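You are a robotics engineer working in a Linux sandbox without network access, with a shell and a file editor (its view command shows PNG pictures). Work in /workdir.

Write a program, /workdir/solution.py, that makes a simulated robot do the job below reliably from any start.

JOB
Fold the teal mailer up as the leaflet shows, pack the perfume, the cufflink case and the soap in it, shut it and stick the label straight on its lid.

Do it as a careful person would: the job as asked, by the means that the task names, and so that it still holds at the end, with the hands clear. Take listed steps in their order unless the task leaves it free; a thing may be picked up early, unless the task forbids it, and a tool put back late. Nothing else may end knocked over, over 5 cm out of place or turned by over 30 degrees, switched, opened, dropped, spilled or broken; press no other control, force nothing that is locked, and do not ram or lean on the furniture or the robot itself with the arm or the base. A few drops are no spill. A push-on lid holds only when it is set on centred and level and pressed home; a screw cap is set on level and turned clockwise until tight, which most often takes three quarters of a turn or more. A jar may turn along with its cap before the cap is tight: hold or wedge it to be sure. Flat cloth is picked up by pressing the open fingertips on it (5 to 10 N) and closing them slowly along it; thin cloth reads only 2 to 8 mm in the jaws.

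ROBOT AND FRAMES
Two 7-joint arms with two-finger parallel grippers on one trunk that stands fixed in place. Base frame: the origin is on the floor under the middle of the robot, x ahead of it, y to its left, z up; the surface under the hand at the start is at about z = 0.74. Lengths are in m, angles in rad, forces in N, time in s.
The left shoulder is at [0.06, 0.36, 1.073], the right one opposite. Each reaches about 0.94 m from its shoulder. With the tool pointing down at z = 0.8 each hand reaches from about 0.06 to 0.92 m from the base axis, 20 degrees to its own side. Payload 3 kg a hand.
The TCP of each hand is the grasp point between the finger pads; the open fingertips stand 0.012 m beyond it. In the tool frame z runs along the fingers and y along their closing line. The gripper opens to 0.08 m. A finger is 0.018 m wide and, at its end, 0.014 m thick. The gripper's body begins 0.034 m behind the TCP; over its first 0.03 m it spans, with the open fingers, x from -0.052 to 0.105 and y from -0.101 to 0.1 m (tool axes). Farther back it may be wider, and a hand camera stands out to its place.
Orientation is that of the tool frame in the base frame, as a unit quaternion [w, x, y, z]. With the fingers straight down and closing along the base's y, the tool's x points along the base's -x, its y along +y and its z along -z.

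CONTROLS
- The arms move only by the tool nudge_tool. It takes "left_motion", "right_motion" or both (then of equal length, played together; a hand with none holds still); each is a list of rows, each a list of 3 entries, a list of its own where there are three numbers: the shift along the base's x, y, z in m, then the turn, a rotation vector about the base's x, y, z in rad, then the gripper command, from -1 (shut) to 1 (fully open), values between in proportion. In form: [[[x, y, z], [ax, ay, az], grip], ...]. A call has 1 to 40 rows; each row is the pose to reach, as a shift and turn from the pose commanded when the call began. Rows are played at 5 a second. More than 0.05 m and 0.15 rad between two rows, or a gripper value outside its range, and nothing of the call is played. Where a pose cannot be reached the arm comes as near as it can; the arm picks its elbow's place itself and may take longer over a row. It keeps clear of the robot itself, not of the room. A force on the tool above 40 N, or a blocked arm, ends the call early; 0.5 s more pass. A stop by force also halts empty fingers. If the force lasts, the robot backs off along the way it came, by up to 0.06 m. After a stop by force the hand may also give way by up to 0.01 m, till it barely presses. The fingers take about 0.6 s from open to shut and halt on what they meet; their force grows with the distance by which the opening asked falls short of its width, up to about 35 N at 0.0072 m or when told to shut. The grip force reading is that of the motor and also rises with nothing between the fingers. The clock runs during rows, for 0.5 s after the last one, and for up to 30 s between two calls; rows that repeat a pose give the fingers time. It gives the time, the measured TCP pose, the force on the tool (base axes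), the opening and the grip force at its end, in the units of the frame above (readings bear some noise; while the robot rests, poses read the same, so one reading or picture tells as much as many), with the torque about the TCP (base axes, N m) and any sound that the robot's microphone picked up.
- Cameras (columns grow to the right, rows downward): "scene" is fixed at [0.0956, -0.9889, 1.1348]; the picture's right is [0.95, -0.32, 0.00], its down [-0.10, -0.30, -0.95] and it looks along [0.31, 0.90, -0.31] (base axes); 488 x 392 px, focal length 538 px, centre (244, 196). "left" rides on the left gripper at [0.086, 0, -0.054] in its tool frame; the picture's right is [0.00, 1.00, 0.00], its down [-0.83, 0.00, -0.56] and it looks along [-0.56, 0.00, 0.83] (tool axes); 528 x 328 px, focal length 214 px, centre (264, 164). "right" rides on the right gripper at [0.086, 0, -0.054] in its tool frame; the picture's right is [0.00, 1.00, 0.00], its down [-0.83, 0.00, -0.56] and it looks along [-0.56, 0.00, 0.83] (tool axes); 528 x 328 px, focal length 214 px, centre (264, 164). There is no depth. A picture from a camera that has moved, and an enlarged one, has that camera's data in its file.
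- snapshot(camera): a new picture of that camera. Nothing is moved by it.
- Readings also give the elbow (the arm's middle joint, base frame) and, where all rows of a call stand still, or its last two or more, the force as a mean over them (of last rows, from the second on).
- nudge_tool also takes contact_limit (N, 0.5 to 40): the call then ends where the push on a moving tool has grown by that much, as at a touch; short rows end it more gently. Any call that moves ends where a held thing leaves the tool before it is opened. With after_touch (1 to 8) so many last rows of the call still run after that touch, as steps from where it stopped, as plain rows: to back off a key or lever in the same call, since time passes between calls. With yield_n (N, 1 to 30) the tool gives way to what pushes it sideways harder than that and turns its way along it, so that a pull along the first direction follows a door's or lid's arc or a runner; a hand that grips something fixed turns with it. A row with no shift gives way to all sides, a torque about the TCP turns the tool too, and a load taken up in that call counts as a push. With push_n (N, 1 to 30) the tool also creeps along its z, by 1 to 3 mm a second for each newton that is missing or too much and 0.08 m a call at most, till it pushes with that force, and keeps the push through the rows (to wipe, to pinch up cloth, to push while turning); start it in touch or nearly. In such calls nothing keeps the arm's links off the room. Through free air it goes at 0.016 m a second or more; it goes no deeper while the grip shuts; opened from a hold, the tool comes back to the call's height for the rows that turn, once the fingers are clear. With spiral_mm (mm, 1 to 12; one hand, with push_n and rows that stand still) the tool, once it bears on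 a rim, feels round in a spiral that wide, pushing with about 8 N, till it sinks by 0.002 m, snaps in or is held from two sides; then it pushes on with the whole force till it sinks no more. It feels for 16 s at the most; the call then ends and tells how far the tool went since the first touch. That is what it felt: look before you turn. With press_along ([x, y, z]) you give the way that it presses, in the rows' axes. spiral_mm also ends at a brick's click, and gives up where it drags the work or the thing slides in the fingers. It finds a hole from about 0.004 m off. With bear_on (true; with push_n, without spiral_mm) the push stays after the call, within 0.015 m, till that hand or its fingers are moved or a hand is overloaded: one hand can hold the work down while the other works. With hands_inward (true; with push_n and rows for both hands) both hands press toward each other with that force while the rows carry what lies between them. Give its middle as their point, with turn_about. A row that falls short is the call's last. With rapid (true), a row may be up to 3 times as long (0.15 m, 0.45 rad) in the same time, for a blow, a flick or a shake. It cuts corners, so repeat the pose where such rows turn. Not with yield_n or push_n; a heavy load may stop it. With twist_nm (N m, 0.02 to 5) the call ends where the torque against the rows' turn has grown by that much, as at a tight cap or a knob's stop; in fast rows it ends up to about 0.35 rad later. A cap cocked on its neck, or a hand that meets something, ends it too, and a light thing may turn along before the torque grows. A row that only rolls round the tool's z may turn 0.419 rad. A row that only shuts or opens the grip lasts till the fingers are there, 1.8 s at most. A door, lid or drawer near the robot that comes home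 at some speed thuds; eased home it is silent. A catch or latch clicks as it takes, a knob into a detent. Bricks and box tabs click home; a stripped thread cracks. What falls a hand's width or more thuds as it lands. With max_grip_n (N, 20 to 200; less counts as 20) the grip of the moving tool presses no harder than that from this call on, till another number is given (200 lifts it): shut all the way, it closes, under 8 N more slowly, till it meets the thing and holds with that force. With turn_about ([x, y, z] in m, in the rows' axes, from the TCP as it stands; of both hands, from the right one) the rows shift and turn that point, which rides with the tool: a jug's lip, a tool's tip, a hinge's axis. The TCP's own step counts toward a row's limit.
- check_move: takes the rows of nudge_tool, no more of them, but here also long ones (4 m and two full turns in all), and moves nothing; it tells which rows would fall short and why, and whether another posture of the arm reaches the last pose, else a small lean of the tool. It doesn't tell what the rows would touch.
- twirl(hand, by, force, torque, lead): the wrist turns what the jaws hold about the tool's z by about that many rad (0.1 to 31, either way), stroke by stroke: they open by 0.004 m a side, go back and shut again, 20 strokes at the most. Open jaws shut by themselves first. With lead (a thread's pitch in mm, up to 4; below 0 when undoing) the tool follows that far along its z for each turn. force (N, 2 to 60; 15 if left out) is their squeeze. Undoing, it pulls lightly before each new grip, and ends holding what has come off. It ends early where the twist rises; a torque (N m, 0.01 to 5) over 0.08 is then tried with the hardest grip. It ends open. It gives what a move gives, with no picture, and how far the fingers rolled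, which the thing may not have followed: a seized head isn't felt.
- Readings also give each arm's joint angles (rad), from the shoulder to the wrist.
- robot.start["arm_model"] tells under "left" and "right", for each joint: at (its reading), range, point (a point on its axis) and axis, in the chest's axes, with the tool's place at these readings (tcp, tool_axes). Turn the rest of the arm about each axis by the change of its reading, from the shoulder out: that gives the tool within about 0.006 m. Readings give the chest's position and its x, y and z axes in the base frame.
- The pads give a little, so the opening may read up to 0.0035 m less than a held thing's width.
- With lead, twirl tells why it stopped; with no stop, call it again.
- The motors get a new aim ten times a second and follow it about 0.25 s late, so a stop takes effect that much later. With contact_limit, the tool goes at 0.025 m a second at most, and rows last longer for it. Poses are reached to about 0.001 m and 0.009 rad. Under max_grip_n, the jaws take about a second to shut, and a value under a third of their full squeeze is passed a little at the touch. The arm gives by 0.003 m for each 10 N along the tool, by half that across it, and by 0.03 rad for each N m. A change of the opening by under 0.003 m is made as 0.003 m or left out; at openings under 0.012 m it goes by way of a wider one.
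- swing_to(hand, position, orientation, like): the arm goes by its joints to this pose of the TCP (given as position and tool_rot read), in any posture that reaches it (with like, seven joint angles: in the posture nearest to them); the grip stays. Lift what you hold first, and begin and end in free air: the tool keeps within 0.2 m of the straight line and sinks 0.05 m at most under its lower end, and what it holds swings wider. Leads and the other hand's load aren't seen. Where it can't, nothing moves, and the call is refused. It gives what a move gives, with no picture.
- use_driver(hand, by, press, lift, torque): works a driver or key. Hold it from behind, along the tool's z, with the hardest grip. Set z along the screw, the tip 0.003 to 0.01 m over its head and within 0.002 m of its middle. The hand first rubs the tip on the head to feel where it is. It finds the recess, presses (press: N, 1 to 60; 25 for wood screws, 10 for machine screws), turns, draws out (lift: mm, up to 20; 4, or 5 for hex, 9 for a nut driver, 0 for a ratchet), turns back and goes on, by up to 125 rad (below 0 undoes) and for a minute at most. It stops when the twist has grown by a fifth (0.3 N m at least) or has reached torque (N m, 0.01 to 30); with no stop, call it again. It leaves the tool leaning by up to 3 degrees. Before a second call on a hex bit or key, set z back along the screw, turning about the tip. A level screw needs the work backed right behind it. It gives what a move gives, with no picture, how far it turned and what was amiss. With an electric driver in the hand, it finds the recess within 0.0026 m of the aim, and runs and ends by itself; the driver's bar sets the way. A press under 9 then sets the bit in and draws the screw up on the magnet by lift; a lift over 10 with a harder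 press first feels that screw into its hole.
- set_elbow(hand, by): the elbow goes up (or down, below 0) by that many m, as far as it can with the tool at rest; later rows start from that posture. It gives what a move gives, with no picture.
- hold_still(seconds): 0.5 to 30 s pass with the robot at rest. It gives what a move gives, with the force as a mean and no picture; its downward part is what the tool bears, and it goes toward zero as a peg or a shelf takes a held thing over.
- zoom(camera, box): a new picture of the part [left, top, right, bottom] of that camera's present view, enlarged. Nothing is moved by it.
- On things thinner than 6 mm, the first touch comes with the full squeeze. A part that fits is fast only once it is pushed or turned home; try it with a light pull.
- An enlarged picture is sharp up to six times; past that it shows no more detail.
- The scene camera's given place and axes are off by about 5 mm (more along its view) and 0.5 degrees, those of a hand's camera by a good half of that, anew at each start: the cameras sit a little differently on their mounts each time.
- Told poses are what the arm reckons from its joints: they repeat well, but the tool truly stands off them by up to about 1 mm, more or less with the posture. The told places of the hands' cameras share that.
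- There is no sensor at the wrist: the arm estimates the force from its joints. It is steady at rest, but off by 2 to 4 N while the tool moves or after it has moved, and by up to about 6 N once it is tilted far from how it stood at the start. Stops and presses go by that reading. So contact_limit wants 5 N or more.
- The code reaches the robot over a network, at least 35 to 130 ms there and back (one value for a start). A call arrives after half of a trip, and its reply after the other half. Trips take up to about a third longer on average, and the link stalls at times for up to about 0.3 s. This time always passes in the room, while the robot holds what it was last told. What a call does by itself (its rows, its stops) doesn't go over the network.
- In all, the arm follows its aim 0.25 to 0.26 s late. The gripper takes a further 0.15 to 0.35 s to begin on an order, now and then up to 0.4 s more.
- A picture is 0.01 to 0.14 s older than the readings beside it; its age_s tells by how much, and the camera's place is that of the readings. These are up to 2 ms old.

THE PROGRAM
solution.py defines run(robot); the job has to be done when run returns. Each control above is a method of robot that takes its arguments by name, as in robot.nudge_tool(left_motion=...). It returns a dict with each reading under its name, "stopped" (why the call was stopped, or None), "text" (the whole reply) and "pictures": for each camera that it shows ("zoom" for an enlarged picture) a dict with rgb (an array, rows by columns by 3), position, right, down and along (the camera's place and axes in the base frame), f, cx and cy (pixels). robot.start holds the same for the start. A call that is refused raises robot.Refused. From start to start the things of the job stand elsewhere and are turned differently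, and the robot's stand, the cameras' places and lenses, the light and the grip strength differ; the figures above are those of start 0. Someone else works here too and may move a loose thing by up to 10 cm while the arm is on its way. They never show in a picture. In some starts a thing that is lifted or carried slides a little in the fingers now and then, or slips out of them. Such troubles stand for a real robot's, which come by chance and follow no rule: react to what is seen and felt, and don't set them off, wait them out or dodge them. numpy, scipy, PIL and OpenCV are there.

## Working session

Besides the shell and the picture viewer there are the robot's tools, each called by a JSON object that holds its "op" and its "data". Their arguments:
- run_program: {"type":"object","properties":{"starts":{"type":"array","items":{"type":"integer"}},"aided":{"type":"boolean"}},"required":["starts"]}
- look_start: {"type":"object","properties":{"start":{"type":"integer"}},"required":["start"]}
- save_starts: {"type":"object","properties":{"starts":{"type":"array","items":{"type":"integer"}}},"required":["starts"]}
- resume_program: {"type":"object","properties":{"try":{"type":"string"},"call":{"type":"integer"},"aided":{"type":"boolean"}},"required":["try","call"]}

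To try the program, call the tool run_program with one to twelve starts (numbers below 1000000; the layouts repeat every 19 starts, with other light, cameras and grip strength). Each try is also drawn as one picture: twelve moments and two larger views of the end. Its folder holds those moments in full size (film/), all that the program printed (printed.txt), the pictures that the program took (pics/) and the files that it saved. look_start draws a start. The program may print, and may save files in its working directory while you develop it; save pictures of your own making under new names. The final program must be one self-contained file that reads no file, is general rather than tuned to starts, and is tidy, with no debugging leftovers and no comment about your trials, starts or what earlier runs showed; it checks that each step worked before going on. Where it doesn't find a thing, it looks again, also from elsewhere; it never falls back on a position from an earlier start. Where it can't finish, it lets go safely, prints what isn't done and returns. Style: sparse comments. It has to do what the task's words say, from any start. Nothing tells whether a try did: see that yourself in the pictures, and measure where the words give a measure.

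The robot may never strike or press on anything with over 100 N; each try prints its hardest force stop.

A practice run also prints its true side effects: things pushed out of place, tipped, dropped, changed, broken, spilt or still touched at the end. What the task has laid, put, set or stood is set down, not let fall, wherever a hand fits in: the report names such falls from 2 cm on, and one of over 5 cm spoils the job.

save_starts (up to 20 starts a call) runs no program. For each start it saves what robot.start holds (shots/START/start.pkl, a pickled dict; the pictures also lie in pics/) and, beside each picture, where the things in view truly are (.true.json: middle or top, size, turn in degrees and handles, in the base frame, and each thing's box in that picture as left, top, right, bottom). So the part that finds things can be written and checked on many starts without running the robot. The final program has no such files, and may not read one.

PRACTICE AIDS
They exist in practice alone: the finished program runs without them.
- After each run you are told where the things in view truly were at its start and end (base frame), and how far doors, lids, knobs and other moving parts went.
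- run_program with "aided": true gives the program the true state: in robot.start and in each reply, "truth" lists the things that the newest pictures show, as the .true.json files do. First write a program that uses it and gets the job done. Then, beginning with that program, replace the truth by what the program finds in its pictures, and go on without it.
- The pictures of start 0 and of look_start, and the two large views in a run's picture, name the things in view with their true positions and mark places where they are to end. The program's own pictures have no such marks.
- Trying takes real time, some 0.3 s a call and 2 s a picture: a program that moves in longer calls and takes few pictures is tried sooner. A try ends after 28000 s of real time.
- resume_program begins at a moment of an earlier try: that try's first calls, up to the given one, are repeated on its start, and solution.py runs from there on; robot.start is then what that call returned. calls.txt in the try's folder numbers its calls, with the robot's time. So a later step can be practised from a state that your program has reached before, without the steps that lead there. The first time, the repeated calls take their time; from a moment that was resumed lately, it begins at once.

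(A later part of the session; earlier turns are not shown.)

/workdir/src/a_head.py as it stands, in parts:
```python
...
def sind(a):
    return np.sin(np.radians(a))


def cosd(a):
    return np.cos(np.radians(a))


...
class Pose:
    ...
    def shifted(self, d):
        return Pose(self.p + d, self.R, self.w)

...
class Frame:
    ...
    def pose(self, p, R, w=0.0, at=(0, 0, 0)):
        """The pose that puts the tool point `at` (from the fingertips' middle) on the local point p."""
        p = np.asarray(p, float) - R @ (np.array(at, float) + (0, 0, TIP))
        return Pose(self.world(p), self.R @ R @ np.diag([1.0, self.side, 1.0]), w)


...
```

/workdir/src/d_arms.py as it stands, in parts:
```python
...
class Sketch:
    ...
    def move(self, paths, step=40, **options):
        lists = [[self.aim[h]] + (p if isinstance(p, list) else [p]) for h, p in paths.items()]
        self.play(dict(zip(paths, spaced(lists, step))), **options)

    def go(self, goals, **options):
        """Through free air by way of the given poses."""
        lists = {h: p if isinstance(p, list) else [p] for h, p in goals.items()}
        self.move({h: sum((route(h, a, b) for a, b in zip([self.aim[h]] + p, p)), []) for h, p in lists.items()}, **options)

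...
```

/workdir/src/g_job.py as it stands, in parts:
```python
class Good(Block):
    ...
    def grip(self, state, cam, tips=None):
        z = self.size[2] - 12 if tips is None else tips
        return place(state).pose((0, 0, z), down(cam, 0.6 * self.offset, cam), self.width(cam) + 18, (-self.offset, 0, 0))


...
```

{"op": "run_program", "data": {"starts": [14,30,12,6,0,7], "aided": true}}

```text
start 14: the program ran to its end; ended at 534 s after 270 calls; force stops 4, the hardest at 50 N; side effects: none; picture: runs/067_start14/film.png
truly, at the start (base frame, m): teal mailer middle [0.436, -0.068, 0.741], turned -176.0 degrees; perfume middle [0.524, 0.227, 0.751], turned 131.0 degrees; teal mailer inside top [0.437, -0.072, 0.743], turned -176.0 degrees; cufflink case middle [0.607, 0.119, 0.75], turned -32.0 degrees; soap middle [0.415, 0.246, 0.749], turned 44.0 degrees; label middle [0.608, -0.464, 0.815], turned -65.0 degrees; label feeder middle [0.645, -0.446, 0.777], turned -65.0 degrees; teal mailer left lid wing middle [0.552, -0.238, 0.741], turned to 0.0 degrees (shut 90.0, open 0.0); teal mailer tuck flap middle [0.457, -0.329, 0.741], turned to -0.0 degrees (shut 90.0, open 0.0); teal mailer left front ear middle [0.543, 0.028, 0.741], turned to -0.0 degrees (shut 90.0, open 0.0); leaflet middle [0.838, 0.185, 0.873], turned -92.0 degrees; teal mailer lid middle [0.45, -0.245, 0.741], turned to -0.0 degrees (shut 90.0, open 0.0); teal mailer left back ear middle [0.556, -0.148, 0.741], turned to 0.0 degrees (shut 90.0, open 0.0); teal mailer front wall middle [0.429, 0.02, 0.741], turned to 0.0 degrees (shut 90.0, open 0.0); teal mailer back wall middle [0.443, -0.158, 0.741], turned to -0.0 degrees (shut 90.0, open 0.0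); teal mailer left wall top middle [0.591, -0.056, 0.741], turned to 0.0 degrees (shut 90.0, open 0.0)
truly, at the end (base frame, m): teal mailer middle [0.487, -0.115, 0.741], turned -104.0 degrees; perfume middle [0.588, 0.35, 0.751], turned -180.0 degrees; teal mailer inside top [0.491, -0.116, 0.743], turned -104.0 degrees; cufflink case middle [0.668, 0.429, 0.75], turned -90.0 degrees; soap middle [0.428, 0.331, 0.749], turned 90.0 degrees; label middle [0.608, -0.464, 0.815], turned -65.0 degrees; teal mailer right lid wing middle [0.535, -0.232, 0.86], turned to 0.1 degrees (shut 90.0, open 0.0); teal mailer left inner wall middle [0.515, -0.001, 0.818], turned to 34.8 degrees (shut 90.0, open 0.0); teal mailer left lid wing middle [0.577, -0.033, 0.861], turned to 15.1 degrees (shut 90.0, open 0.0); teal mailer left wall top middle [0.519, 0.014, 0.789], turned to 42.0 degrees (shut 90.0, open 0.0); teal mailer left front ear middle [0.473, -0.017, 0.773], turned to 80.1 degrees (shut 90.0, open 0.0); teal mailer tuck flap middle [0.568, -0.135, 0.943], turned to 1.5 degrees (shut 90.0, open 0.0); teal mailer right back ear middle [0.524, -0.241, 0.77], turned to -6.3 degrees (shut 90.0, open 0.0); teal mailer left outer wall middle [0.514, -0.006, 0.764], turned to 46.2 degrees (shut 90.0, open 0.0); teal mailer right front ear middle [0.395, -0.209, 0.77], turned to -11.3 degrees (shut 90.0, open 0.0); teal mailer right inner wall middle [0.442, -0.298, 0.742], turned to 0.1 degrees (shut 90.0, open 0.0)
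truly, parts that move: teal mailer left lid wing turns from 90 (shut) to 0 (open) degrees: 0 at the start, 0 to 36.1 on the way, 15.1 at the end; teal mailer tuck flap turns from 90 (shut) to 0 (open) degrees: -0 at the start, -0.7 to 4.2 on the way, 1.5 at the end; teal mailer left front ear turns from 90 (shut) to 0 (open) degrees: -0 at the start, -27.4 to 141.3 on the way, 80.1 at the end; teal mailer lid turns from 90 (shut) to 0 (open) degrees: -0 at the start, -1.4 to 5.4 on the way, 1.4 at the end; teal mailer left back ear turns from 90 (shut) to 0 (open) degrees: 0 at the start, -19.6 to 133.4 on the way, 78.9 at the end; teal mailer front wall turns from 90 (shut) to 0 (open) degrees: 0 at the start, 0 to 146.2 on the way, 83.3 at the end; teal mailer back wall turns from 90 (shut) to 0 (open) degrees: -0 at the start, -0 to 144.9 on the way, 82 at the end; teal mailer left wall top turns from 90 (shut) to 0 (open) degrees: 0 at the start, 0 to 73.6 on the way, 42 at the end
Not done: fold the mailer, pack it, shut it, label it (the mailer's left outer and left top and left inner and back would not fold).
10:<lambda> t=534

start 30: the program ran to its end; ended at 529 s after 268 calls; force stops 3, the hardest at 48 N; side effects: none; picture: runs/067_start30/film.png
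truly, at the start (base frame, m): teal mailer middle [0.422, 0.006, 0.741], turned -109.0 degrees; perfume middle [0.517, 0.285, 0.751], turned 5.0 degrees; teal mailer inside top [0.426, 0.005, 0.743], turned -109.0 degrees; cufflink case middle [0.402, 0.272, 0.75], turned 68.0 degrees; soap middle [0.607, 0.198, 0.749], turned 39.0 degrees; label middle [0.443, -0.446, 0.815], turned -89.0 degrees; teal mailer left inner wall middle [0.485, 0.184, 0.741], turned to 0.0 degrees (shut 90.0, open 0.0); teal mailer left wall top middle [0.474, 0.153, 0.741], turned to 0.0 degrees (shut 90.0, open 0.0); teal mailer right lid wing middle [0.557, -0.149, 0.741], turned to 0.0 degrees (shut 90.0, open 0.0); teal mailer right back ear middle [0.468, -0.13, 0.741], turned to 0.0 degrees (shut 90.0, open 0.0); teal mailer left outer wall middle [0.463, 0.121, 0.741], turned to -0.0 degrees (shut 90.0, open 0.0); teal mailer lid middle [0.59, -0.052, 0.741], turned to -0.0 degrees (shut 90.0, open 0.0); teal mailer back wall middle [0.507, -0.023, 0.741], turned to -0.0 degrees (shut 90.0, open 0.0); teal mailer left back ear middle [0.543, 0.084, 0.741], turned to 0.0 degrees (shut 90.0, open 0.0); teal mailer left front ear middle [0.377, 0.143, 0.741], turned to -0.0 degrees (shut 90.0, open 0.0); leaflet middle [0.806, 0.211, 0.873], turned -91.0 degrees
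truly, at the end (base frame, m): teal mailer middle [0.511, -0.016, 0.741], turned -92.0 degrees; perfume middle [0.521, 0.37, 0.751], turned 0.0 degrees; teal mailer inside top [0.515, -0.016, 0.743], turned -92.0 degrees; cufflink case middle [0.422, 0.31, 0.75], turned 90.0 degrees; soap middle [0.641, 0.35, 0.749], turned 90.0 degrees; label middle [0.443, -0.446, 0.815], turned -89.0 degrees; teal mailer left inner wall middle [0.516, 0.137, 0.804], turned to 93.5 degrees (shut 90.0, open 0.0); teal mailer right lid wing middle [0.604, -0.121, 0.855], turned to 0.1 degrees (shut 90.0, open 0.0); teal mailer left lid wing middle [0.604, 0.082, 0.857], turned to 17.9 degrees (shut 90.0, open 0.0); teal mailer left wall top middle [0.515, 0.128, 0.775], turned to -50.0 degrees (shut 90.0, open 0.0); teal mailer right front ear middle [0.442, -0.127, 0.77], turned to -7.2 degrees (shut 90.0, open 0.0); teal mailer left front ear middle [0.477, 0.078, 0.773], turned to 77.7 degrees (shut 90.0, open 0.0); teal mailer left outer wall middle [0.515, 0.1, 0.759], turned to 34.8 degrees (shut 90.0, open 0.0); teal mailer left back ear middle [0.559, 0.078, 0.777], turned to 72.0 degrees (shut 90.0, open 0.0); teal mailer right wall top middle [0.506, -0.171, 0.742], turned to 0.6 degrees (shut 90.0, open 0.0); teal mailer right inner wall middle [0.505, -0.205, 0.742], turned to 0.4 degrees (shut 90.0, open 0.0)
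truly, parts that move: teal mailer left inner wall turns from 90 (shut) to 0 (open) degrees: 0 at the start, 0 to 163.4 on the way, 93.5 at the end; teal mailer left wall top turns from 90 (shut) to 0 (open) degrees: 0 at the start, -102.3 to 3.6 on the way, -50 at the end; teal mailer right lid wing turns from 90 (shut) to 0 (open) degrees: 0 at the start, 0 to 0.1 on the way, 0.1 at the end; teal mailer right back ear turns from 90 (shut) to 0 (open) degrees: 0 at the start, -18.9 to 0 on the way, -4.7 at the end; teal mailer left outer wall turns from 90 (shut) to 0 (open) degrees: -0 at the start, -0 to 75.9 on the way, 34.8 at the end; teal mailer lid turns from 90 (shut) to 0 (open) degrees: -0 at the start, -2 to 7.3 on the way, 0.3 at the end; teal mailer back wall turns from 90 (shut) to 0 (open) degrees: -0 at the start, -0 to 144.6 on the way, 71.4 at the end; teal mailer left back ear turns from 90 (shut) to 0 (open) degrees: 0 at the start, -18.9 to 133.4 on the way, 72 at the end
Not done: fold the mailer, pack it, shut it, label it (the mailer's left outer and left top and left inner and back would not fold).
10:<lambda> t=529

start 12: the program ran to its end; ended at 576 s after 287 calls; force stops 5, the hardest at 43 N; side effects: none; picture: runs/067_start12/film.png
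truly, at the start (base frame, m): teal mailer middle [0.519, 0.013, 0.741], turned -117.0 degrees; perfume middle [0.721, 0.167, 0.751], turned 149.0 degrees; teal mailer inside top [0.523, 0.011, 0.743], turned -117.0 degrees; cufflink case middle [0.647, 0.266, 0.75], turned 118.0 degrees; soap middle [0.458, 0.368, 0.749], turned 159.0 degrees; label middle [0.664, -0.324, 0.815], turned -97.0 degrees; teal mailer right back ear middle [0.547, -0.128, 0.741], turned to 0.0 degrees (shut 90.0, open 0.0); teal mailer right lid wing middle [0.633, -0.158, 0.741], turned to 0.0 degrees (shut 90.0, open 0.0); label feeder middle [0.705, -0.33, 0.777], turned -97.0 degrees; teal mailer right wall top middle [0.449, -0.126, 0.741], turned to 0.0 degrees (shut 90.0, open 0.0); teal mailer right inner wall middle [0.434, -0.155, 0.741], turned to 0.0 degrees (shut 90.0, open 0.0); teal mailer right outer wall middle [0.464, -0.095, 0.741], turned to -0.0 degrees (shut 90.0, open 0.0); teal mailer lid middle [0.678, -0.067, 0.741], turned to -0.0 degrees (shut 90.0, open 0.0); teal mailer back wall middle [0.599, -0.027, 0.741], turned to -0.0 degrees (shut 90.0, open 0.0); teal mailer tuck flap middle [0.753, -0.104, 0.741], turned to -0.0 degrees (shut 90.0, open 0.0); teal mailer left front ear middle [0.491, 0.154, 0.741], turned to -0.0 degrees (shut 90.0, open 0.0)
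truly, at the end (base frame, m): teal mailer middle [0.514, -0.016, 0.741], turned -92.0 degrees; perfume middle [0.64, 0.35, 0.751], turned 180.0 degrees; teal mailer inside top [0.518, -0.017, 0.743], turned -92.0 degrees; cufflink case middle [0.72, 0.29, 0.75], turned 90.0 degrees; soap middle [0.458, 0.368, 0.749], turned 159.0 degrees; label middle [0.664, -0.324, 0.815], turned -97.0 degrees; teal mailer left inner wall middle [0.519, 0.137, 0.811], turned to 32.9 degrees (shut 90.0, open 0.0); teal mailer right lid wing middle [0.61, -0.122, 0.853], turned to 0.1 degrees (shut 90.0, open 0.0); teal mailer left wall top middle [0.519, 0.127, 0.779], turned to 6.8 degrees (shut 90.0, open 0.0); teal mailer left lid wing middle [0.609, 0.08, 0.857], turned to 24.8 degrees (shut 90.0, open 0.0); teal mailer right front ear middle [0.443, -0.127, 0.77], turned to -11.4 degrees (shut 90.0, open 0.0); teal mailer left front ear middle [0.481, 0.077, 0.773], turned to 78.6 degrees (shut 90.0, open 0.0); teal mailer left outer wall middle [0.518, 0.099, 0.759], turned to 35.6 degrees (shut 90.0, open 0.0); teal mailer left back ear middle [0.563, 0.077, 0.777], turned to 72.3 degrees (shut 90.0, open 0.0); teal mailer right wall top middle [0.508, -0.172, 0.742], turned to -0.1 degrees (shut 90.0, open 0.0); teal mailer right inner wall middle [0.507, -0.205, 0.742], turned to 0.1 degrees (shut 90.0, open 0.0)
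truly, parts that move: teal mailer right back ear turns from 90 (shut) to 0 (open) degrees: 0 at the start, -18.3 to 0 on the way, -5.3 at the end; teal mailer right lid wing turns from 90 (shut) to 0 (open) degrees: 0 at the start, 0 to 0.1 on the way, 0.1 at the end; teal mailer right wall top turns from 90 (shut) to 0 (open) degrees: 0 at the start, -0.1 to 0.1 on the way, -0.1 at the end; teal mailer right inner wall turns from 90 (shut) to 0 (open) degrees: 0 at the start, 0 to 0.1 on the way, 0.1 at the end; teal mailer right outer wall turns from 90 (shut) to 0 (open) degrees: -0 at the start, -0 to 0.9 on the way, 0.4 at the end; teal mailer lid turns from 90 (shut) to 0 (open) degrees: -0 at the start, -0.7 to 5.2 on the way, -0.7 at the end; teal mailer back wall turns from 90 (shut) to 0 (open) degrees: -0 at the start, -0 to 144.4 on the way, 69.9 at the end; teal mailer tuck flap turns from 90 (shut) to 0 (open) degrees: -0 at the start, -0.4 to -0 on the way, -0.3 at the end
Not done: fold the mailer, pack it, shut it, label it (the mailer's left outer and left top and left inner and back would not fold).
10:<lambda> t=576

start 6: the program ran to its end; ended at 482 s after 242 calls; force stops 4, the hardest at 46 N; side effects: none; picture: runs/067_start6/film.png
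truly, at the start (base frame, m): teal mailer middle [0.433, -0.085, 0.741], turned -94.0 degrees; perfume middle [0.56, 0.192, 0.751], turned -163.0 degrees; teal mailer inside top [0.437, -0.085, 0.743], turned -94.0 degrees; cufflink case middle [0.374, 0.243, 0.75], turned 105.0 degrees; soap middle [0.468, 0.248, 0.749], turned 98.0 degrees; label middle [0.567, -0.399, 0.815], turned -77.0 degrees; teal mailer left inner wall middle [0.446, 0.104, 0.741], turned to 0.0 degrees (shut 90.0, open 0.0); teal mailer left wall top middle [0.443, 0.071, 0.741], turned to 0.0 degrees (shut 90.0, open 0.0); teal mailer left back ear middle [0.528, 0.023, 0.741], turned to 0.0 degrees (shut 90.0, open 0.0); teal mailer left outer wall middle [0.441, 0.037, 0.741], turned to -0.0 degrees (shut 90.0, open 0.0); leaflet middle [0.808, 0.16, 0.873], turned -77.0 degrees; teal mailer right back ear middle [0.513, -0.204, 0.741], turned to 0.0 degrees (shut 90.0, open 0.0); teal mailer right outer wall middle [0.425, -0.206, 0.741], turned to -0.0 degrees (shut 90.0, open 0.0); teal mailer right wall top middle [0.422, -0.24, 0.741], turned to 0.0 degrees (shut 90.0, open 0.0); teal mailer left lid wing middle [0.618, 0.005, 0.741], turned to 0.0 degrees (shut 90.0, open 0.0); teal mailer right inner wall middle [0.42, -0.273, 0.741], turned to 0.0 degrees (shut 90.0, open 0.0)
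truly, at the end (base frame, m): teal mailer middle [0.512, -0.019, 0.741], turned -91.0 degrees; perfume middle [0.607, 0.426, 0.751], turned 180.0 degrees; teal mailer inside top [0.516, -0.019, 0.743], turned -91.0 degrees; cufflink case middle [0.527, 0.366, 0.75], turned 90.0 degrees; soap middle [0.427, 0.326, 0.749], turned 90.0 degrees; label middle [0.567, -0.399, 0.815], turned -77.0 degrees; teal mailer left inner wall middle [0.514, 0.118, 0.811], turned to 28.4 degrees (shut 90.0, open 0.0); teal mailer right lid wing middle [0.612, -0.122, 0.853], turned to 0.1 degrees (shut 90.0, open 0.0); teal mailer left wall top middle [0.514, 0.124, 0.779], turned to 41.3 degrees (shut 90.0, open 0.0); teal mailer left lid wing middle [0.607, 0.08, 0.856], turned to 21.6 degrees (shut 90.0, open 0.0); teal mailer right front ear middle [0.445, -0.131, 0.77], turned to -9.1 degrees (shut 90.0, open 0.0); teal mailer left front ear middle [0.477, 0.075, 0.773], turned to 76.7 degrees (shut 90.0, open 0.0); teal mailer left outer wall middle [0.514, 0.097, 0.758], turned to 33.5 degrees (shut 90.0, open 0.0); teal mailer left back ear middle [0.56, 0.076, 0.778], turned to 71.7 degrees (shut 90.0, open 0.0); teal mailer right wall top middle [0.51, -0.174, 0.742], turned to -0.1 degrees (shut 90.0, open 0.0); teal mailer right inner wall middle [0.51, -0.208, 0.742], turned to 0.1 degrees (shut 90.0, open 0.0)
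truly, parts that move: teal mailer left inner wall turns from 90 (shut) to 0 (open) degrees: 0 at the start, 0 to 36 on the way, 28.4 at the end; teal mailer left wall top turns from 90 (shut) to 0 (open) degrees: 0 at the start, 0 to 56.8 on the way, 41.3 at the end; teal mailer left back ear turns from 90 (shut) to 0 (open) degrees: 0 at the start, -16.1 to 134.4 on the way, 71.7 at the end; teal mailer left outer wall turns from 90 (shut) to 0 (open) degrees: -0 at the start, -0 to 69.9 on the way, 33.5 at the end; teal mailer right back ear turns from 90 (shut) to 0 (open) degrees: 0 at the start, -16.1 to 0.1 on the way, -3.5 at the end; teal mailer right outer wall turns from 90 (shut) to 0 (open) degrees: -0 at the start, -0 to 0.9 on the way, 0.2 at the end; teal mailer right wall top turns from 90 (shut) to 0 (open) degrees: 0 at the start, -0.1 to 0.2 on the way, -0.1 at the end; teal mailer left lid wing turns from 90 (shut) to 0 (open) degrees: 0 at the start, 0 to 35.7 on the way, 21.6 at the end
Not done: fold the mailer, pack it, shut it, label it (the mailer's left outer and left top and left inner and back would not fold).
10:<lambda> t=482

start 0: the program ran to its end; ended at 604 s after 297 calls; force stops 4, the hardest at 70 N; side effects: none; picture: runs/067_start0/film.png
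truly, at the start (base frame, m): teal mailer middle [0.419, -0.301, 0.741], turned 7.0 degrees; perfume middle [0.419, 0.184, 0.751], turned 131.0 degrees; teal mailer inside top [0.419, -0.297, 0.743], turned 7.0 degrees; cufflink case middle [0.527, 0.257, 0.75], turned 150.0 degrees; soap middle [0.303, 0.082, 0.749], turned 170.0 degrees; label middle [0.382, -0.506, 0.815], turned -86.0 degrees; teal mailer front wall middle [0.43, -0.39, 0.741], turned to 0.0 degrees (shut 90.0, open 0.0); label feeder middle [0.422, -0.503, 0.777], turned -86.0 degrees; leaflet middle [0.734, 0.062, 0.873], turned -84.0 degrees; teal mailer right front ear middle [0.542, -0.376, 0.741], turned to -0.0 degrees (shut 90.0, open 0.0); teal mailer right outer wall middle [0.54, -0.287, 0.741], turned to -0.0 degrees (shut 90.0, open 0.0); teal mailer left front ear middle [0.317, -0.402, 0.741], turned to -0.0 degrees (shut 90.0, open 0.0); teal mailer right wall top middle [0.573, -0.283, 0.741], turned to 0.0 degrees (shut 90.0, open 0.0); teal mailer back wall middle [0.408, -0.212, 0.741], turned to -0.0 degrees (shut 90.0, open 0.0); teal mailer left outer wall middle [0.298, -0.316, 0.741], turned to -0.0 degrees (shut 90.0, open 0.0); teal mailer right inner wall middle [0.606, -0.279, 0.741], turned to 0.0 degrees (shut 90.0, open 0.0)
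truly, at the end (base frame, m): teal mailer middle [0.429, -0.068, 0.741], turned -87.0 degrees; perfume middle [0.42, 0.358, 0.751], turned 180.0 degrees; teal mailer inside top [0.433, -0.068, 0.743], turned -87.0 degrees; cufflink case middle [0.521, 0.339, 0.75], turned 90.0 degrees; soap middle [0.621, 0.379, 0.749], turned 90.0 degrees; label middle [0.382, -0.506, 0.815], turned -86.0 degrees; teal mailer left inner wall middle [0.423, 0.061, 0.82], turned to 79.3 degrees (shut 90.0, open 0.0); teal mailer left wall top middle [0.422, 0.065, 0.79], turned to -25.9 degrees (shut 90.0, open 0.0); teal mailer right lid wing middle [0.536, -0.165, 0.853], turned to 0.1 degrees (shut 90.0, open 0.0); teal mailer right front ear middle [0.371, -0.185, 0.77], turned to -6.1 degrees (shut 90.0, open 0.0); teal mailer left lid wing middle [0.518, 0.037, 0.856], turned to 20.9 degrees (shut 90.0, open 0.0); teal mailer left front ear middle [0.388, 0.021, 0.773], turned to 81.4 degrees (shut 90.0, open 0.0); teal mailer left outer wall middle [0.424, 0.042, 0.765], turned to 50.1 degrees (shut 90.0, open 0.0); teal mailer right wall top middle [0.438, -0.224, 0.742], turned to 0.1 degrees (shut 90.0, open 0.0); teal mailer right outer wall middle [0.436, -0.19, 0.742], turned to 0.2 degrees (shut 90.0, open 0.0); teal mailer left back ear middle [0.47, 0.029, 0.778], turned to 72.4 degrees (shut 90.0, open 0.0)
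truly, parts that move: teal mailer front wall turns from 90 (shut) to 0 (open) degrees: 0 at the start, 0 to 143.5 on the way, 83.5 at the end; teal mailer right front ear turns from 90 (shut) to 0 (open) degrees: -0 at the start, -19.6 to -0 on the way, -6.1 at the end; teal mailer right outer wall turns from 90 (shut) to 0 (open) degrees: -0 at the start, -0 to 1.8 on the way, 0.2 at the end; teal mailer left front ear turns from 90 (shut) to 0 (open) degrees: -0 at the start, -19.6 to 145.1 on the way, 81.4 at the end; teal mailer right wall top turns from 90 (shut) to 0 (open) degrees: 0 at the start, -0.1 to 0.1 on the way, 0.1 at the end; teal mailer back wall turns from 90 (shut) to 0 (open) degrees: -0 at the start, -0 to 145.4 on the way, 69.2 at the end; teal mailer left outer wall turns from 90 (shut) to 0 (open) degrees: -0 at the start, -0 to 90.4 on the way, 50.1 at the end; teal mailer right inner wall turns from 90 (shut) to 0 (open) degrees: 0 at the start, 0 to 0.1 on the way, 0.1 at the end
Not done: fold the mailer, pack it, shut it, label it (the mailer's left outer and left top and left inner and back would not fold).
10:<lambda> t=604

start 7: the program ran to its end; ended at 563 s after 306 calls; force stops 4, the hardest at 89 N; side effects: none; picture: runs/067_start7/film.png
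truly, at the start (base frame, m): teal mailer middle [0.482, 0.049, 0.741], turned -144.0 degrees; perfume middle [0.485, 0.337, 0.751], turned 55.0 degrees; teal mailer inside top [0.484, 0.045, 0.743], turned -144.0 degrees; cufflink case middle [0.656, 0.369, 0.75], turned 88.0 degrees; label middle [0.382, -0.283, 0.815], turned -56.0 degrees; teal mailer lid middle [0.587, -0.094, 0.741], turned to -0.0 degrees (shut 90.0, open 0.0); teal mailer right lid wing middle [0.506, -0.155, 0.741], turned to 0.0 degrees (shut 90.0, open 0.0); teal mailer tuck flap middle [0.637, -0.162, 0.741], turned to -0.0 degrees (shut 90.0, open 0.0); teal mailer back wall middle [0.535, -0.023, 0.741], turned to -0.0 degrees (shut 90.0, open 0.0); teal mailer right back ear middle [0.443, -0.09, 0.741], turned to 0.0 degrees (shut 90.0, open 0.0); teal mailer left front ear middle [0.521, 0.187, 0.741], turned to -0.0 degrees (shut 90.0, open 0.0); label feeder middle [0.416, -0.26, 0.777], turned -56.0 degrees; teal mailer left lid wing middle [0.67, -0.034, 0.741], turned to 0.0 degrees (shut 90.0, open 0.0); teal mailer front wall middle [0.429, 0.12, 0.741], turned to 0.0 degrees (shut 90.0, open 0.0); teal mailer left back ear middle [0.626, 0.045, 0.741], turned to 0.0 degrees (shut 90.0, open 0.0); teal mailer right outer wall middle [0.384, -0.023, 0.741], turned to -0.0 degrees (shut 90.0, open 0.0)
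truly, at the end (base frame, m): teal mailer middle [0.52, -0.035, 0.741], turned -85.0 degrees; perfume middle [0.488, 0.426, 0.751], turned 0.0 degrees; teal mailer inside top [0.524, -0.035, 0.743], turned -85.0 degrees; cufflink case middle [0.627, 0.506, 0.75], turned 89.0 degrees; soap middle [0.281, 0.226, 0.749], turned -119.0 degrees; label middle [0.381, -0.283, 0.815], turned -57.0 degrees; teal mailer left lid wing middle [0.578, 0.07, 0.861], turned to 20.6 degrees (shut 90.0, open 0.0); teal mailer right lid wing middle [0.602, -0.131, 0.86], turned to 0.1 degrees (shut 90.0, open 0.0); teal mailer left inner wall middle [0.506, 0.134, 0.783], turned to 73.5 degrees (shut 90.0, open 0.0); teal mailer right front ear middle [0.462, -0.154, 0.77], turned to -7.8 degrees (shut 90.0, open 0.0); label feeder middle [0.416, -0.261, 0.777], turned -57.0 degrees; teal mailer left front ear middle [0.474, 0.055, 0.774], turned to 76.6 degrees (shut 90.0, open 0.0); teal mailer left wall top middle [0.507, 0.117, 0.758], turned to -27.7 degrees (shut 90.0, open 0.0); teal mailer tuck flap middle [0.591, -0.03, 0.941], turned to 26.0 degrees (shut 90.0, open 0.0); teal mailer left back ear middle [0.55, 0.062, 0.774], turned to 73.3 degrees (shut 90.0, open 0.0); teal mailer left outer wall middle [0.51, 0.084, 0.75], turned to 16.0 degrees (shut 90.0, open 0.0)
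truly, parts that move: teal mailer lid turns from 90 (shut) to 0 (open) degrees: -0 at the start, -0.8 to 5.2 on the way, 1.4 at the end; teal mailer right lid wing turns from 90 (shut) to 0 (open) degrees: 0 at the start, 0 to 0.1 on the way, 0.1 at the end; teal mailer tuck flap turns from 90 (shut) to 0 (open) degrees: -0 at the start, -0.1 to 56.5 on the way, 26 at the end; teal mailer back wall turns from 90 (shut) to 0 (open) degrees: -0 at the start, -0 to 143.4 on the way, 82 at the end; teal mailer right back ear turns from 90 (shut) to 0 (open) degrees: 0 at the start, -16 to 0 on the way, -3.1 at the end; teal mailer left front ear turns from 90 (shut) to 0 (open) degrees: -0 at the start, -21.3 to 141.5 on the way, 76.6 at the end; teal mailer left lid wing turns from 90 (shut) to 0 (open) degrees: 0 at the start, 0 to 47.2 on the way, 20.6 at the end; teal mailer front wall turns from 90 (shut) to 0 (open) degrees: 0 at the start, 0 to 144.1 on the way, 80.7 at the end
Not done: fold the mailer, pack it, shut it, label it (the mailer's left outer and left top and left inner and back would not fold).
10:<lambda> t=562
```

```bash
cd /workdir; for s in 14 12 0; do echo == $s; sed -n '/unit 9/,$p' runs/067_start$s/log.txt | cut -c1-190 | grep -v "visit" | head -18; done
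```

```text
== 14
#### unit 9 curl_side call 157
158 314s curl_side+8   
159 316s feel_edge+2   
160 318s feel_edge+4   
161 322s curl_side+10   LWT=6 LIW=34 
162 329s curl_side+11   LFE=84 LOW=34 
  >look 513,-5,-90 share=0.74 ov=0.91 cpu=0.3 err=3.0,0.6,0.3 TF:10/-1 LFE:79/84 LWT:0/7
#### unit 10 <lambda> call 167
168 340s lock_side+14   LOW=32 
169 342s swing_to   
170 343s lock_side+16   
171 346s lock_side+17   mailer=512,-13,742,-91,0 LFE=88 LBE=82 LOW=72 !! stopped in row 12 (left hand): the force on the tool passed its limit at 41 N (the readings are from after the
  !! Stopped stopped in row 12 (left hand): the force on the tool passed its limit 
172 349s withdraw+8   LFE=85 
173 353s withdraw+8   LFE=78 LBE=72 FW=85 LOW=35 
175 360s swing_to   
  >look 512,-13,-91 share=0.76 ov=0.90 cpu=0.6 err=1.0,0.9,0.2 TF:5/-1 LWT:0/5
184 372s pinch_wall+3   
== 12
#### unit 9 curl_side call 167
168 342s curl_side+8   
169 345s feel_edge+2   !! stopped in row 7 (left hand): the force on the tool passed its limit at 40 N (the readings are from after the 
  !! Stopped stopped in row 7 (left hand): the force on the tool passed its limit a
170 349s withdraw+8   
171 352s withdraw+8   FW=85 
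  >look 511,-2,-90 share=0.79 ov=0.90 cpu=0.4 err=0.2,-0.7,-0.3 TF:8/-0
181 367s pinch_wall+3   
182 370s pinch_wall+5   FW=90 
183 372s pinch_wall+6 rF=-2,-1,8  
  >look 514,-2,-90 share=0.71 ov=0.90 cpu=0.3 err=2.1,-0.5,0.3 TF:9/-0 LFE:70/77 RLW:7/0
189 381s curl_side+8 rF=-1,-1,8  
190 383s feel_edge+2 lF=-2,0,7  
191 385s feel_edge+4 lF=1,7,0 rF=-1,-3,7  
192 388s curl_side+10 rF=1,-4,6  LIW=34 LWT=7 
193 395s curl_side+11 rF=2,-3,7  LFE=84 LOW=36 
  >look 516,-4,-90 share=0.64 ov=0.88 cpu=0.3 err=4.5,-2.8,0.3 FW:84/90 TF:16/-0 LFE:75/84 LWT:0/8 RLW:8/0
  !! CHEAT pose
== 0
#### unit 9 curl_side call 180
181 376s curl_side+8   
182 378s feel_edge+2   
183 380s feel_edge+4 lF=-0,7,1 rF=-2,-6,7  mailer=426,-12,741,-90,0 
184 384s curl_side+10 rF=-1,-4,6  LIW=40 
185 391s curl_side+11 rF=-0,-1,7  mailer=426,-10,742,-90,0 LFE=85 LOW=36 LWT=2 
  >look 428,-11,-90 share=0.77 ov=0.89 cpu=0.3 err=2.1,-1.3,0.1 LFE:78/84
#### unit 10 <lambda> call 190
191 402s lock_side+14   LOW=32 
192 403s lock_side+16 rF=-1,1,7  
193 407s lock_side+17 lF=-2,12,11 rF=0,-8,6  mailer=426,-14,741,-91,0 LFE=88 LOW=71 LBE=82 LWT=-84 LIW=146 
194 408s lock_side+18 lF=2,4,7 rF=1,-6,6  LWT=-63 LIW=143 
195 410s free_wall+3   mailer=425,-32,745,-91,2 FW=84 ROW=2 LFE=82 LOW=50 LBE=72 LWT=-37 LIW=134 
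196 414s lock_side+22   mailer=421,-27,744,-92,2 BW=69 LOW=58 LBE=75 LWT=-34 LIW=125 !! stopped in row 14 (right hand): the force on the tool passed its limit at 43 N (the readings are from 
  !! Stopped stopped in row 14 (right hand): the force on the tool passed its limit
197 418s withdraw+8   mailer=419,-26,741,-91,0 LFE=79 LOW=38 LBE=72 LIW=79 
198 421s withdraw+8   
  >look 420,-27,-91 share=0.75 ov=0.89 cpu=0.6 err=0.9,-0.7,0.3 LFE:72/79 LWT:0/-33 LIW:48/79
```

```bash
cd /workdir && grep -n "def side" -A26 dev/steps.py | cut -c1-220 | head -120; cut -c1-200 runs/051_start6/printed.txt | head -30
```

```text
63:def side(A,F):
64-    W,H=hands(F);P=side_pry(F)
65-    A.move({W:A.route(W,A.cmd[W],P[0].up(50))});A.prepare(W,P+side_lift(F)+side_raise(F));print('CALL',A.robot.n)
66-    T=lambda x,z:F.pose((x,-2,z),down(-90),0,(0,13.6,0))
67-    r,z0=feel(A,W,T,217.5);r-=155
68-    A.move({W:[T(155+(r-3.6+a/50)*cosd(a),z0+(r-3.6+a/50)*sind(a)) for a in(0,3,8,15,22,30,42,54,66,78,90,96)]+[T(170,64),T(200,70)]});log(A,'pry')
69-    A.move({W:side_lift(F)},step=15);log(A,'lift')
70-    P=side_raise(F)
71-    A.move({W:P[:2]})
72-    A.move({W:P[2:4]},step=12);log(A,'under')
73-    A.move({W:P[4:]},step=12);log(A,'raised');print('CALL',A.robot.n)
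74-    A.move({W:side_shut(F)[:2]},step=8);log(A,'s1');print('CALL',A.robot.n)
75-def stand(A,F,first=True):
76-    W,H=hands(F);g=A.cmd[H].up(3)
77-    Q=lambda a,r=205:F.pose((-55,59+r*cosd(a)+1.5,r*sind(a)),down(180,(180,36)),0,(0,-13.6,0))
78-    A.move({H:[g,g.jaws(36),g.jaws(36).up(40).shifted(F.R@(-20,-5,0))]});log(A,'free')
79-    if not first: return
80-    A.move({H:[F.pose((-75,-60,260),down(180,(180,36))),Q(66,295),Q(52)]})
81-    A.move({H:[Q(a) for a in(65,75,85,92)]},step=15);log(A,'stand')
82-def shut(A,F):
83-    W,H=hands(F)
84-    Q=lambda z,w:F.pose((87.5,-2,z),down(-90),w)
85-    A.move({W:side_shut(F)[2:5]},step=6);log(A,'228',[W])
86-    A.move({W:side_shut(F)[5:]+[Q(22,13)]},step=6);log(A,'rolled',[W])
87-    A.move({W:[Q(z,13) for z in(20,18,16)]+[Q(16,8.7)]*3+[Q(z,8.7) for z in(14,12)]});log(A,'click',[W])
88-    A.move({W:[Q(z,8.7) for z in(10,8,8,8)]});log(A,'home',[W])
89-    A.move({W:[Q(19,8.7)]})
CALL 1
pry t=220.7 l:F=[3,0,1] w=3 r:F=[0,0,0] w=0 LFE=90 FW=90 LIW=99 LWT=80 LOW=90 RIW=48 LBE=90 RWT=6 RLW=-1 M=480,26,742,-90,0 
lift t=227.7 l:F=[1,-1,1] w=3 r:F=[-1,0,0] w=60 RIW=43 RBE=82 
under t=231.7 l:F=[1,1,1] w=3 r:F=[0,3,1] w=80 RIW=62 RWT=9 ROW=38 RFE=85 RBE=81 
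raised t=234.2 l:F=[1,1,2] w=3 r:F=[-1,1,1] w=56 RWT=6 RIW=48 ROW=87 RFE=89 RBE=89 
CALL 6
s1 t=236.3 l:F=[0,0,0] w=3 r:F=[0,1,2] w=40 RWT=13 RIW=82 ROW=89 RFE=90 
CALL 7
free t=238.2 l:F=[0,-1,1] w=36 r:F=[1,0,1] w=39 RIW=84 ROW=88 RFE=89 
rolled t=241.0 r:F=[-1,2,6] w=14 RIW=126 ROW=90 RWT=46 RFE=90 RBE=90 M=480,24,741,-90,0 
click t=243.4 r:F=[-3,-4,22] w=11 RIW=123 RWT=54 
home t=244.8 r:F=[-7,-6,32] w=11 RIW=114 RWT=63 
up t=248.2 r:F=[-1,0,-1] w=30 RIW=103 ROW=87 RWT=42 RFE=89 RBE=89 M=479,-2,779,-90,24 
CALL 13
```

```bash
cd /workdir && grep -n "^def side_raise" -A12 runs/051_start6/solution.py | cut -c1-260 | tail -14;  grep -n "^def side_shut" -A12 runs/054_start6/solution.py | cut -c1-260 | tail -14; grep -n "^def shut" -A12 runs/054_start6/solution.py | cut -c1-260 | tail -14; grep -n "^def run" -A22 runs/054_start6/solution.py | cut -c1-220| tail -23;  cut -c1-200 runs/054_start6/printed.txt | head -14
```

```text
341:def side_raise(F):
342-    """With the inner wall between the open jaws, the outer finger stands the outer wall up."""
343-    P = lambda a, lean, w=80: F.pose((90.7 + 50 * cosd(a) + 1.5 * sind(a), -2, 1.5 + 50 * sind(a) - 1.5 * cosd(a)),
344-                                     down(-90, (0, lean)), w, (0, -w / 2, 0))
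345-    return ([P(18, 42).shifted(F.R @ d) for d in ((70, 0, 70), (35, 0, 30))]
346-            + [P(18, 42), P(36, 44), P(54, 48), P(72, 52), P(88, 56), P(88, 56, 68), P(88, 54, 56)])
347-
348-
349-def side_shut(F):
350-    """The outer finger backs the outer wall while the inner one rolls the inner wall down."""
351-    path = []
352-    for b, r, lean in ((165, 33, 34), (185, 33, 22), (205, 34, 10), (225, 36, 2), (243, 38, 0), (255, 40, 0), (262, 41, 0)):
353-        p = inner_point(90, b, r)
349:def side_shut(F):
350-    """The outer finger backs the outer wall while the inner one rolls the inner wall down."""
351-    path = []
352-    for b, r, lean in ((150, 13, 50), (172, 16, 37), (190, 20, 26), (210, 25, 14), (228, 30, 5), (243, 35, 0), (255, 40, 0), (262, 42, 0)):
353-        p = inner_point(90, b, r)
354-        w = (92.6 - p[0]) / cosd(lean)
355-        path.append(F.pose(p, down(-90, (0, lean)), w, (0, w / 2, 0)))
356-    return path
357-def hands(F): return ('left','right') if F.side<0 else ('right','left')
358-def see(A,side):
359-    if 'teal mailer' not in truth(A.last): peek(A,(500,0,740),400)
360-    return tframe(A.last).facing(side)
361-def back1(A,F):
438:def shut(A,F):
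439-    W,H=hands(F)
440-    Q=lambda z,w:F.pose((87.5,-2,z),down(-90),w)
441-    A.move({W:side_shut(F)[2:5]},step=6);log(A,'228',[W])
442-    A.move({W:side_shut(F)[5:]+[Q(22,13)]},step=6);log(A,'rolled',[W])
443-    A.move({W:[Q(z,13) for z in(20,18,16)]+[Q(16,8.7)]*3+[Q(z,8.7) for z in(14,12)]});log(A,'click',[W])
444-    A.move({W:[Q(z,8.7) for z in(10,8,8,8)]});log(A,'home',[W])
445-    A.move({W:[Q(19,8.7)]})
446-    A.move({W:[Q(19,30),Q(100,30)]});log(A,'up',[W])
447-def pinch(A,F):
448-    W,H=hands(F)
449-    g=pinch_pose(F)
450-    A.move({H:A.route(H,A.cmd[H],g.jaws(36).up(55))+[g.jaws(36),g,g,g,g,g.up(-1.5),g.up(-3)]});log(A,'pinch')
265:def run(robot):
266-    robot=Rec(robot);A=Arms(robot)
267-    try: main(A,robot)
268-    except Trouble as e: print('TROUBLE call',robot.n,e)
269-
270-
271-def pry(F, hinge, y, r, w=0.0, top=30):
272-    """A finger's flat side bears on a flap's edge and carries it up."""
273-    P = lambda x, z: F.pose((x, y, z), down(-90), w, (0, 13.6 + w / 2, 0))
274-    return ([P(hinge + r + 8, z) for z in (30, 12, 4, 1, 0)] + [P(hinge + r, 0)]
275-            + [P(hinge + (r - 5 + a / 30) * cosd(a), (r - 5 + a / 30) * sind(a)) for a in (0, 0, 3, 8, 15, 22, 30, 40, 49, 58) if a <= top])
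276-
277-
278-def behind(F, rows):
279-    return [F.pose((x, 59 + r * cosd(a) + 14 * sind(a), r * sind(a) - 14 * cosd(a)), down(180 + az, (az, lean)))
280-            for a, r, x, az, lean in rows]
281-
282-
283-BACK1 = ((21, 120, 83, 0, 67), (30, 115, 83, 0, 74), (45, 110, 83, 0, 78), (60, 100, 83, 3, 78), (75, 90, 82, 14, 75),
284-         (90, 78, 80, 28, 70), (104, 68, 76, 40, 65))
285-BACK2 = ((45, 105, 83, 0, 78), (60, 100, 83, 3, 78), (75, 90, 82, 14, 75), (90, 78, 80, 28, 70), (105, 66, 76, 40, 62),
286-         (120, 56, 70, 45, 50), (132, 52, 64, 45, 40), (143, 50, 62, 45, 35), (151, 50, 60, 45, 31), (158, 50, 58, 45, 28))
287-
sq 10.0 12.1 z=20.9 t=247.0 r:F=[-4,-4,15] w=10 ROW=90 RIW=122 RWT=55 RFE=90 RBE=90 LWT=80 LIW=99 LOW=90 FW=90 BW=88 RLW=-1 LBE=90 M=480,24,742,-90,0 
15,2 9.6 4.9 z=19.9 t=248.5 r:F=[-4,-3,14] w=10 RIW=113 RWT=67 
14,4 10.0 6.8 z=18.8 t=249.5 r:F=[-2,-4,14] w=10 RIW=103 RWT=77 
12,5 10.2 7.7 z=18.5 t=250.5 r:F=[-3,-6,18] w=10 RIW=100 RWT=80 heard: click, click
10,5 10.3 7.9 z=18.4 t=251.6 r:F=[-5,-7,24] w=10 RIW=99 RWT=81 
9,3 10.6 9.0 z=18.4 t=252.6 r:F=[-6,-6,27] w=11 RWT=82 BW=89 
op 29.5 0.1 z=18.6 t=254.5 r:F=[0,1,3] w=30  M=479,26,741,-90,0 
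resync right [-0.3 -0.9 -1.2]
up t=255.7 r:F=[0,1,0] w=30 RWT=80 LID=-1 
CALL 9
```

```bash
cd /workdir
grep -h "passed its limit" runs/067_*/replies.txt | sed 's/[0-9.]\+/N/g;s/left\|right/H/' | cut -c60-420 | sort | uniq -c; for s in 14 30 12 6 0 7; do echo == $s; sed '/unit 10/,$d' runs/067_start$s/log.txt | grep '!!\|room\|>survey' | cut -c1-170;  sed '/unit 10/,$d' runs/067_start$s/log.txt | grep -o 'share=.*err=.*' | sed 's/cpu=[0-9.]* //;s/share=//;s/ov=//' | tail -7 | cut -c1-110; done
```

```text
     24  limit at N N (the readings are from after the stop); the commanded pose is now the measured one
== 14
  >survey 437,-68,-175 share=0.30 ov=0.00 cpu=1.0 err=0.8,-0.3,0.5
  room 244.0 552.0 748,192,-90 cal=0.88 lines=0.54 0.2,-0.7,3.4,-0.2,0.0,0.0 2.6,-0.3,-0.3,-0.0,0.0,0.2
  !! Stopped the soap is not between the fingers
  !! CHEAT front
0.92 0.96 err=0.5,0.9,-0.4
0.92 0.96 err=0.6,0.4,-0.0
0.83 0.92 err=1.8,0.9,-0.2
0.78 0.91 err=1.2,1.2,-0.1 BW:83/145 TF:6/-1
0.67 0.94 err=2.0,0.6,0.2 FW:106/90 TF:9/-1
0.78 0.94 err=2.4,0.5,0.5 TF:9/-1 LFE:71/76
0.74 0.91 err=3.0,0.6,0.3 TF:10/-1 LFE:79/84 LWT:0/7
== 30
  >survey 423,6,-109 share=0.91 ov=0.00 cpu=1.0 err=0.5,0.2,-0.4
  room 296.0 552.0 712,212,-90 cal=0.96 lines=0.60 -1.4,2.3,-0.1,-0.2,0.1,0.0 -2.9,-2.5,2.1,-0.6,0.3,0.4
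0.76 0.93 err=0.3,-0.5,0.1
0.79 0.95 err=1.0,-0.4,0.1
0.87 0.92 err=0.5,-0.6,-0.3
0.83 0.90 err=0.4,-0.6,0.1 BW:82/145
0.83 0.95 err=2.1,0.6,0.5 TF:6/-1
0.80 0.95 err=2.5,0.4,0.6
0.75 0.94 err=1.8,-0.0,0.2 LFE:78/84
== 12
  >survey 519,12,-117 share=0.50 ov=0.00 cpu=1.0 err=0.4,-0.8,-0.0
  room 396.0 652.0 900,164,-84 cal=0.94 lines=0.54 -1.9,-4.3,-0.9,-0.2,-0.0,0.0 -4.6,-1.8,3.8,-0.2,-0.1,0.5
169 345s feel_edge+2   !! stopped in row 7 (left hand): the force on the tool passed its limit at 40 N (the readings are from after the 
  !! Stopped stopped in row 7 (left hand): the force on the tool passed its limit a
  !! CHEAT pose
0.86 0.91 err=0.7,-1.0,-0.3
0.75 0.89 err=0.2,-0.6,-0.1 BW:83/144
0.67 0.90 err=2.9,-0.6,0.6 FW:85/90 TF:9/-0 RLW:7/0
0.72 0.91 err=3.0,-0.6,0.7 TF:15/-0 LFE:70/77 RLW:9/0
0.79 0.90 err=0.2,-0.7,-0.3 TF:8/-0
0.71 0.90 err=2.1,-0.5,0.3 TF:9/-0 LFE:70/77 RLW:7/0
0.64 0.88 err=4.5,-2.8,0.3 FW:84/90 TF:16/-0 LFE:75/84 LWT:0/8 RLW:8/0
== 6
  >survey 434,-85,-94 share=0.84 ov=0.00 cpu=1.0 err=1.1,-0.4,0.2
  room 244.0 548.0 716,148,-78 cal=0.96 lines=0.56 2.9,-0.7,-0.7,-0.1,-0.2,-0.2 -0.4,1.7,-5.2,0.1,-0.1,0.3
  !! CHEAT front
0.85 0.93 err=2.2,-1.3,-0.1
0.70 0.96 err=2.1,-0.0,0.2 FW:104/90
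0.87 0.94 err=1.9,-0.8,-0.1
0.85 0.93 err=1.9,-0.6,0.2 BW:82/144 TF:5/-1
0.68 0.96 err=1.4,-0.6,0.3 FW:104/90 TF:7/-1
0.87 0.96 err=2.7,-0.3,0.4 TF:5/-1
0.70 0.93 err=3.3,-0.5,0.4 TF:20/-1 LWT:0/7 LLW:27/22
== 0
  >survey 419,-302,7 share=0.52 ov=0.00 cpu=1.0 err=0.3,-0.8,-0.2
  room 196.0 500.0 640,52,-84 cal=0.88 lines=0.64 2.1,0.9,0.5,0.1,-0.3,0.3 0.3,-1.9,-2.9,-0.4,0.2,-0.1
  !! Stopped the perfume is not between the fingers
  !! CHEAT front
0.71 0.91 err=0.8,-0.3,-0.0 FW:105/83
0.84 0.91 err=1.8,-1.2,0.4
0.86 0.90 err=0.7,-1.0,0.1
0.78 0.89 err=1.0,-1.0,0.2 BW:84/145 RLW:-5/0
0.82 0.92 err=2.1,-1.2,0.7
0.83 0.92 err=1.9,-1.4,0.4 LFE:73/79
0.77 0.89 err=2.1,-1.3,0.1 LFE:78/84
== 7
  >survey 483,47,-144 share=0.59 ov=0.00 cpu=3.5 err=1.5,-1.7,0.4
  room 244.0 648.0 720,272,-90 cal=0.91 lines=0.57 -1.0,-1.1,5.6,-0.2,-0.1,0.3 -3.0,-0.7,-1.8,-0.3,0.0,-0.4
97 155s shove+10   mailer=405,75,742,-94,0 !! stopped in row 6 (right hand): the force on the tool passed its limit at 47 N (the readings are from after the
  !! Stopped stopped in row 6 (right hand): the force on the tool passed its limit 
  !! CHEAT front
  !! CHEAT pose
  !! CHEAT pose
0.83 0.91 err=2.2,-1.6,-0.3
0.81 0.95 err=3.1,-0.5,0.3
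0.83 0.92 err=1.6,-1.4,0.0
0.79 0.90 err=1.6,-0.9,0.3 BW:82/143
0.66 0.95 err=2.6,-1.0,0.5 FW:132/90 TF:9/-0
0.75 0.95 err=4.2,-0.5,0.8 TF:6/-0 LFE:71/77
0.73 0.92 err=3.7,-0.1,0.7 TF:11/-0 LWT:0/5
```

```bash
cd /workdir && ./ed <<'E'
@@ e_steps
    lift = ([grip(0, 56, 85, 48), grip(0, 56, 60, 48), grip(0, 58, 40, 48)]
            + [grip(a, 58 + 0.46 * a, 40, 0) for a in (0, 8, 20, 32, 44, 56, 68, 80, 84)]
            + [grip(84, 97, 40, 40), grip(70, 90, 76, 60)])
=>
    lift = ([grip(0, 54, 85, 48), grip(0, 54, 60, 48), grip(0, 58, 40, 40), grip(0, 58, 40, 20), grip(0, 58, 32, 20)]
            + [grip(a, 58 + 0.46 * a, 32, 0) for a in (0, 8, 20, 32, 44, 56, 68, 80, 88, 93) + (96,) * 9]
            + [grip(60, 88, 32, 0), grip(60, 88, 32, 40), grip(55, 90, 80, 54)])
@@ e_steps
    outer = lambda a, lean, w=80: F.pose((90.7 + 53 * cosd(a) + 1.5 * sind(a), -2, 1.5 + 53 * sind(a) - 1.5 * cosd(a)),
=>
    outer = lambda a, lean, w=54: F.pose((90.7 + 53 * cosd(a) + 1.5 * sind(a), -2, 1.5 + 53 * sind(a) - 1.5 * cosd(a)),
@@ e_steps
    rise = [outer(18, 42), outer(36, 44), outer(54, 48), outer(72, 52), outer(88, 58), outer(88, 58, 66), outer(88, 57, 52),
            outer(88, 55, 40)]
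=>
    rise = [outer(34, 48), outer(46, 51), outer(60, 54), outer(74, 56), outer(88, 56), outer(88, 56, 40)]
@@ e_steps
    arms.go({work: rise[0].shifted(F.R @ (70, 0, 80))})
=>
    arms.go({work: rise[0].shifted(F.R @ (85, 0, 70))})
@@ e_steps
    arms.move({work: rise[0].shifted(F.R @ (35, 0, 30))})
=>
    arms.move({work: [rise[0].shifted(F.R @ d) for d in ((70, 0, 12), (45, 0, 1))]})
@@ dev/hooks.py
('play','move','go','views','picture','<listcomp>','g')
=>
('play','move','go','visit','views','picture','<listcomp>','g')
E
./build 99 067_start30 9; grep -B6 -A3 "not between" runs/067_start{14,0}/log.txt | cut -c1-150
```

```text
runs/067_start30 call 149
runs/067_start14/log.txt-#### unit 3 clear_space call 9
runs/067_start14/log.txt-10 13s visit+4   
runs/067_start14/log.txt-  >find soap 417,247,-136 match=0.58 share=0.32 1.5,0.9,0.2
runs/067_start14/log.txt-12 15s pick+5   soap=421,189,749,44,0 
runs/067_start14/log.txt-13 17s pick+7   soap=423,173,749,46,0 
runs/067_start14/log.txt-14 19s pick+8   
runs/067_start14/log.txt:  !! Stopped the soap is not between the fingers
runs/067_start14/log.txt-15 23s withdraw+8   
runs/067_start14/log.txt-16 25s visit+4   
runs/067_start14/log.txt-  >look 437,-68,-175 share=0.86 ov=0.96 cpu=0.1 err=0.9,-0.2,0.5
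--
runs/067_start0/log.txt-  >find cufflink case 522,338,-90 match=0.66 share=0.20 0.8,-1.0,0.2
runs/067_start0/log.txt-21 36s visit+4   
runs/067_start0/log.txt-  >find perfume 420,183,-49 match=0.66 share=0.19 0.7,-1.0,-0.3
runs/067_start0/log.txt-23 38s pick+5   perfume=468,214,751,136,0 
runs/067_start0/log.txt-24 40s pick+7   perfume=480,221,751,135,0 
runs/067_start0/log.txt-25 42s pick+8   
runs/067_start0/log.txt:  !! Stopped the perfume is not between the fingers
runs/067_start0/log.txt-26 46s withdraw+8   
runs/067_start0/log.txt-27 49s visit+4   
runs/067_start0/log.txt-  >look 419,-302,7 share=0.82 ov=0.94 cpu=0.1 err=0.2,-0.7,-0.2
```

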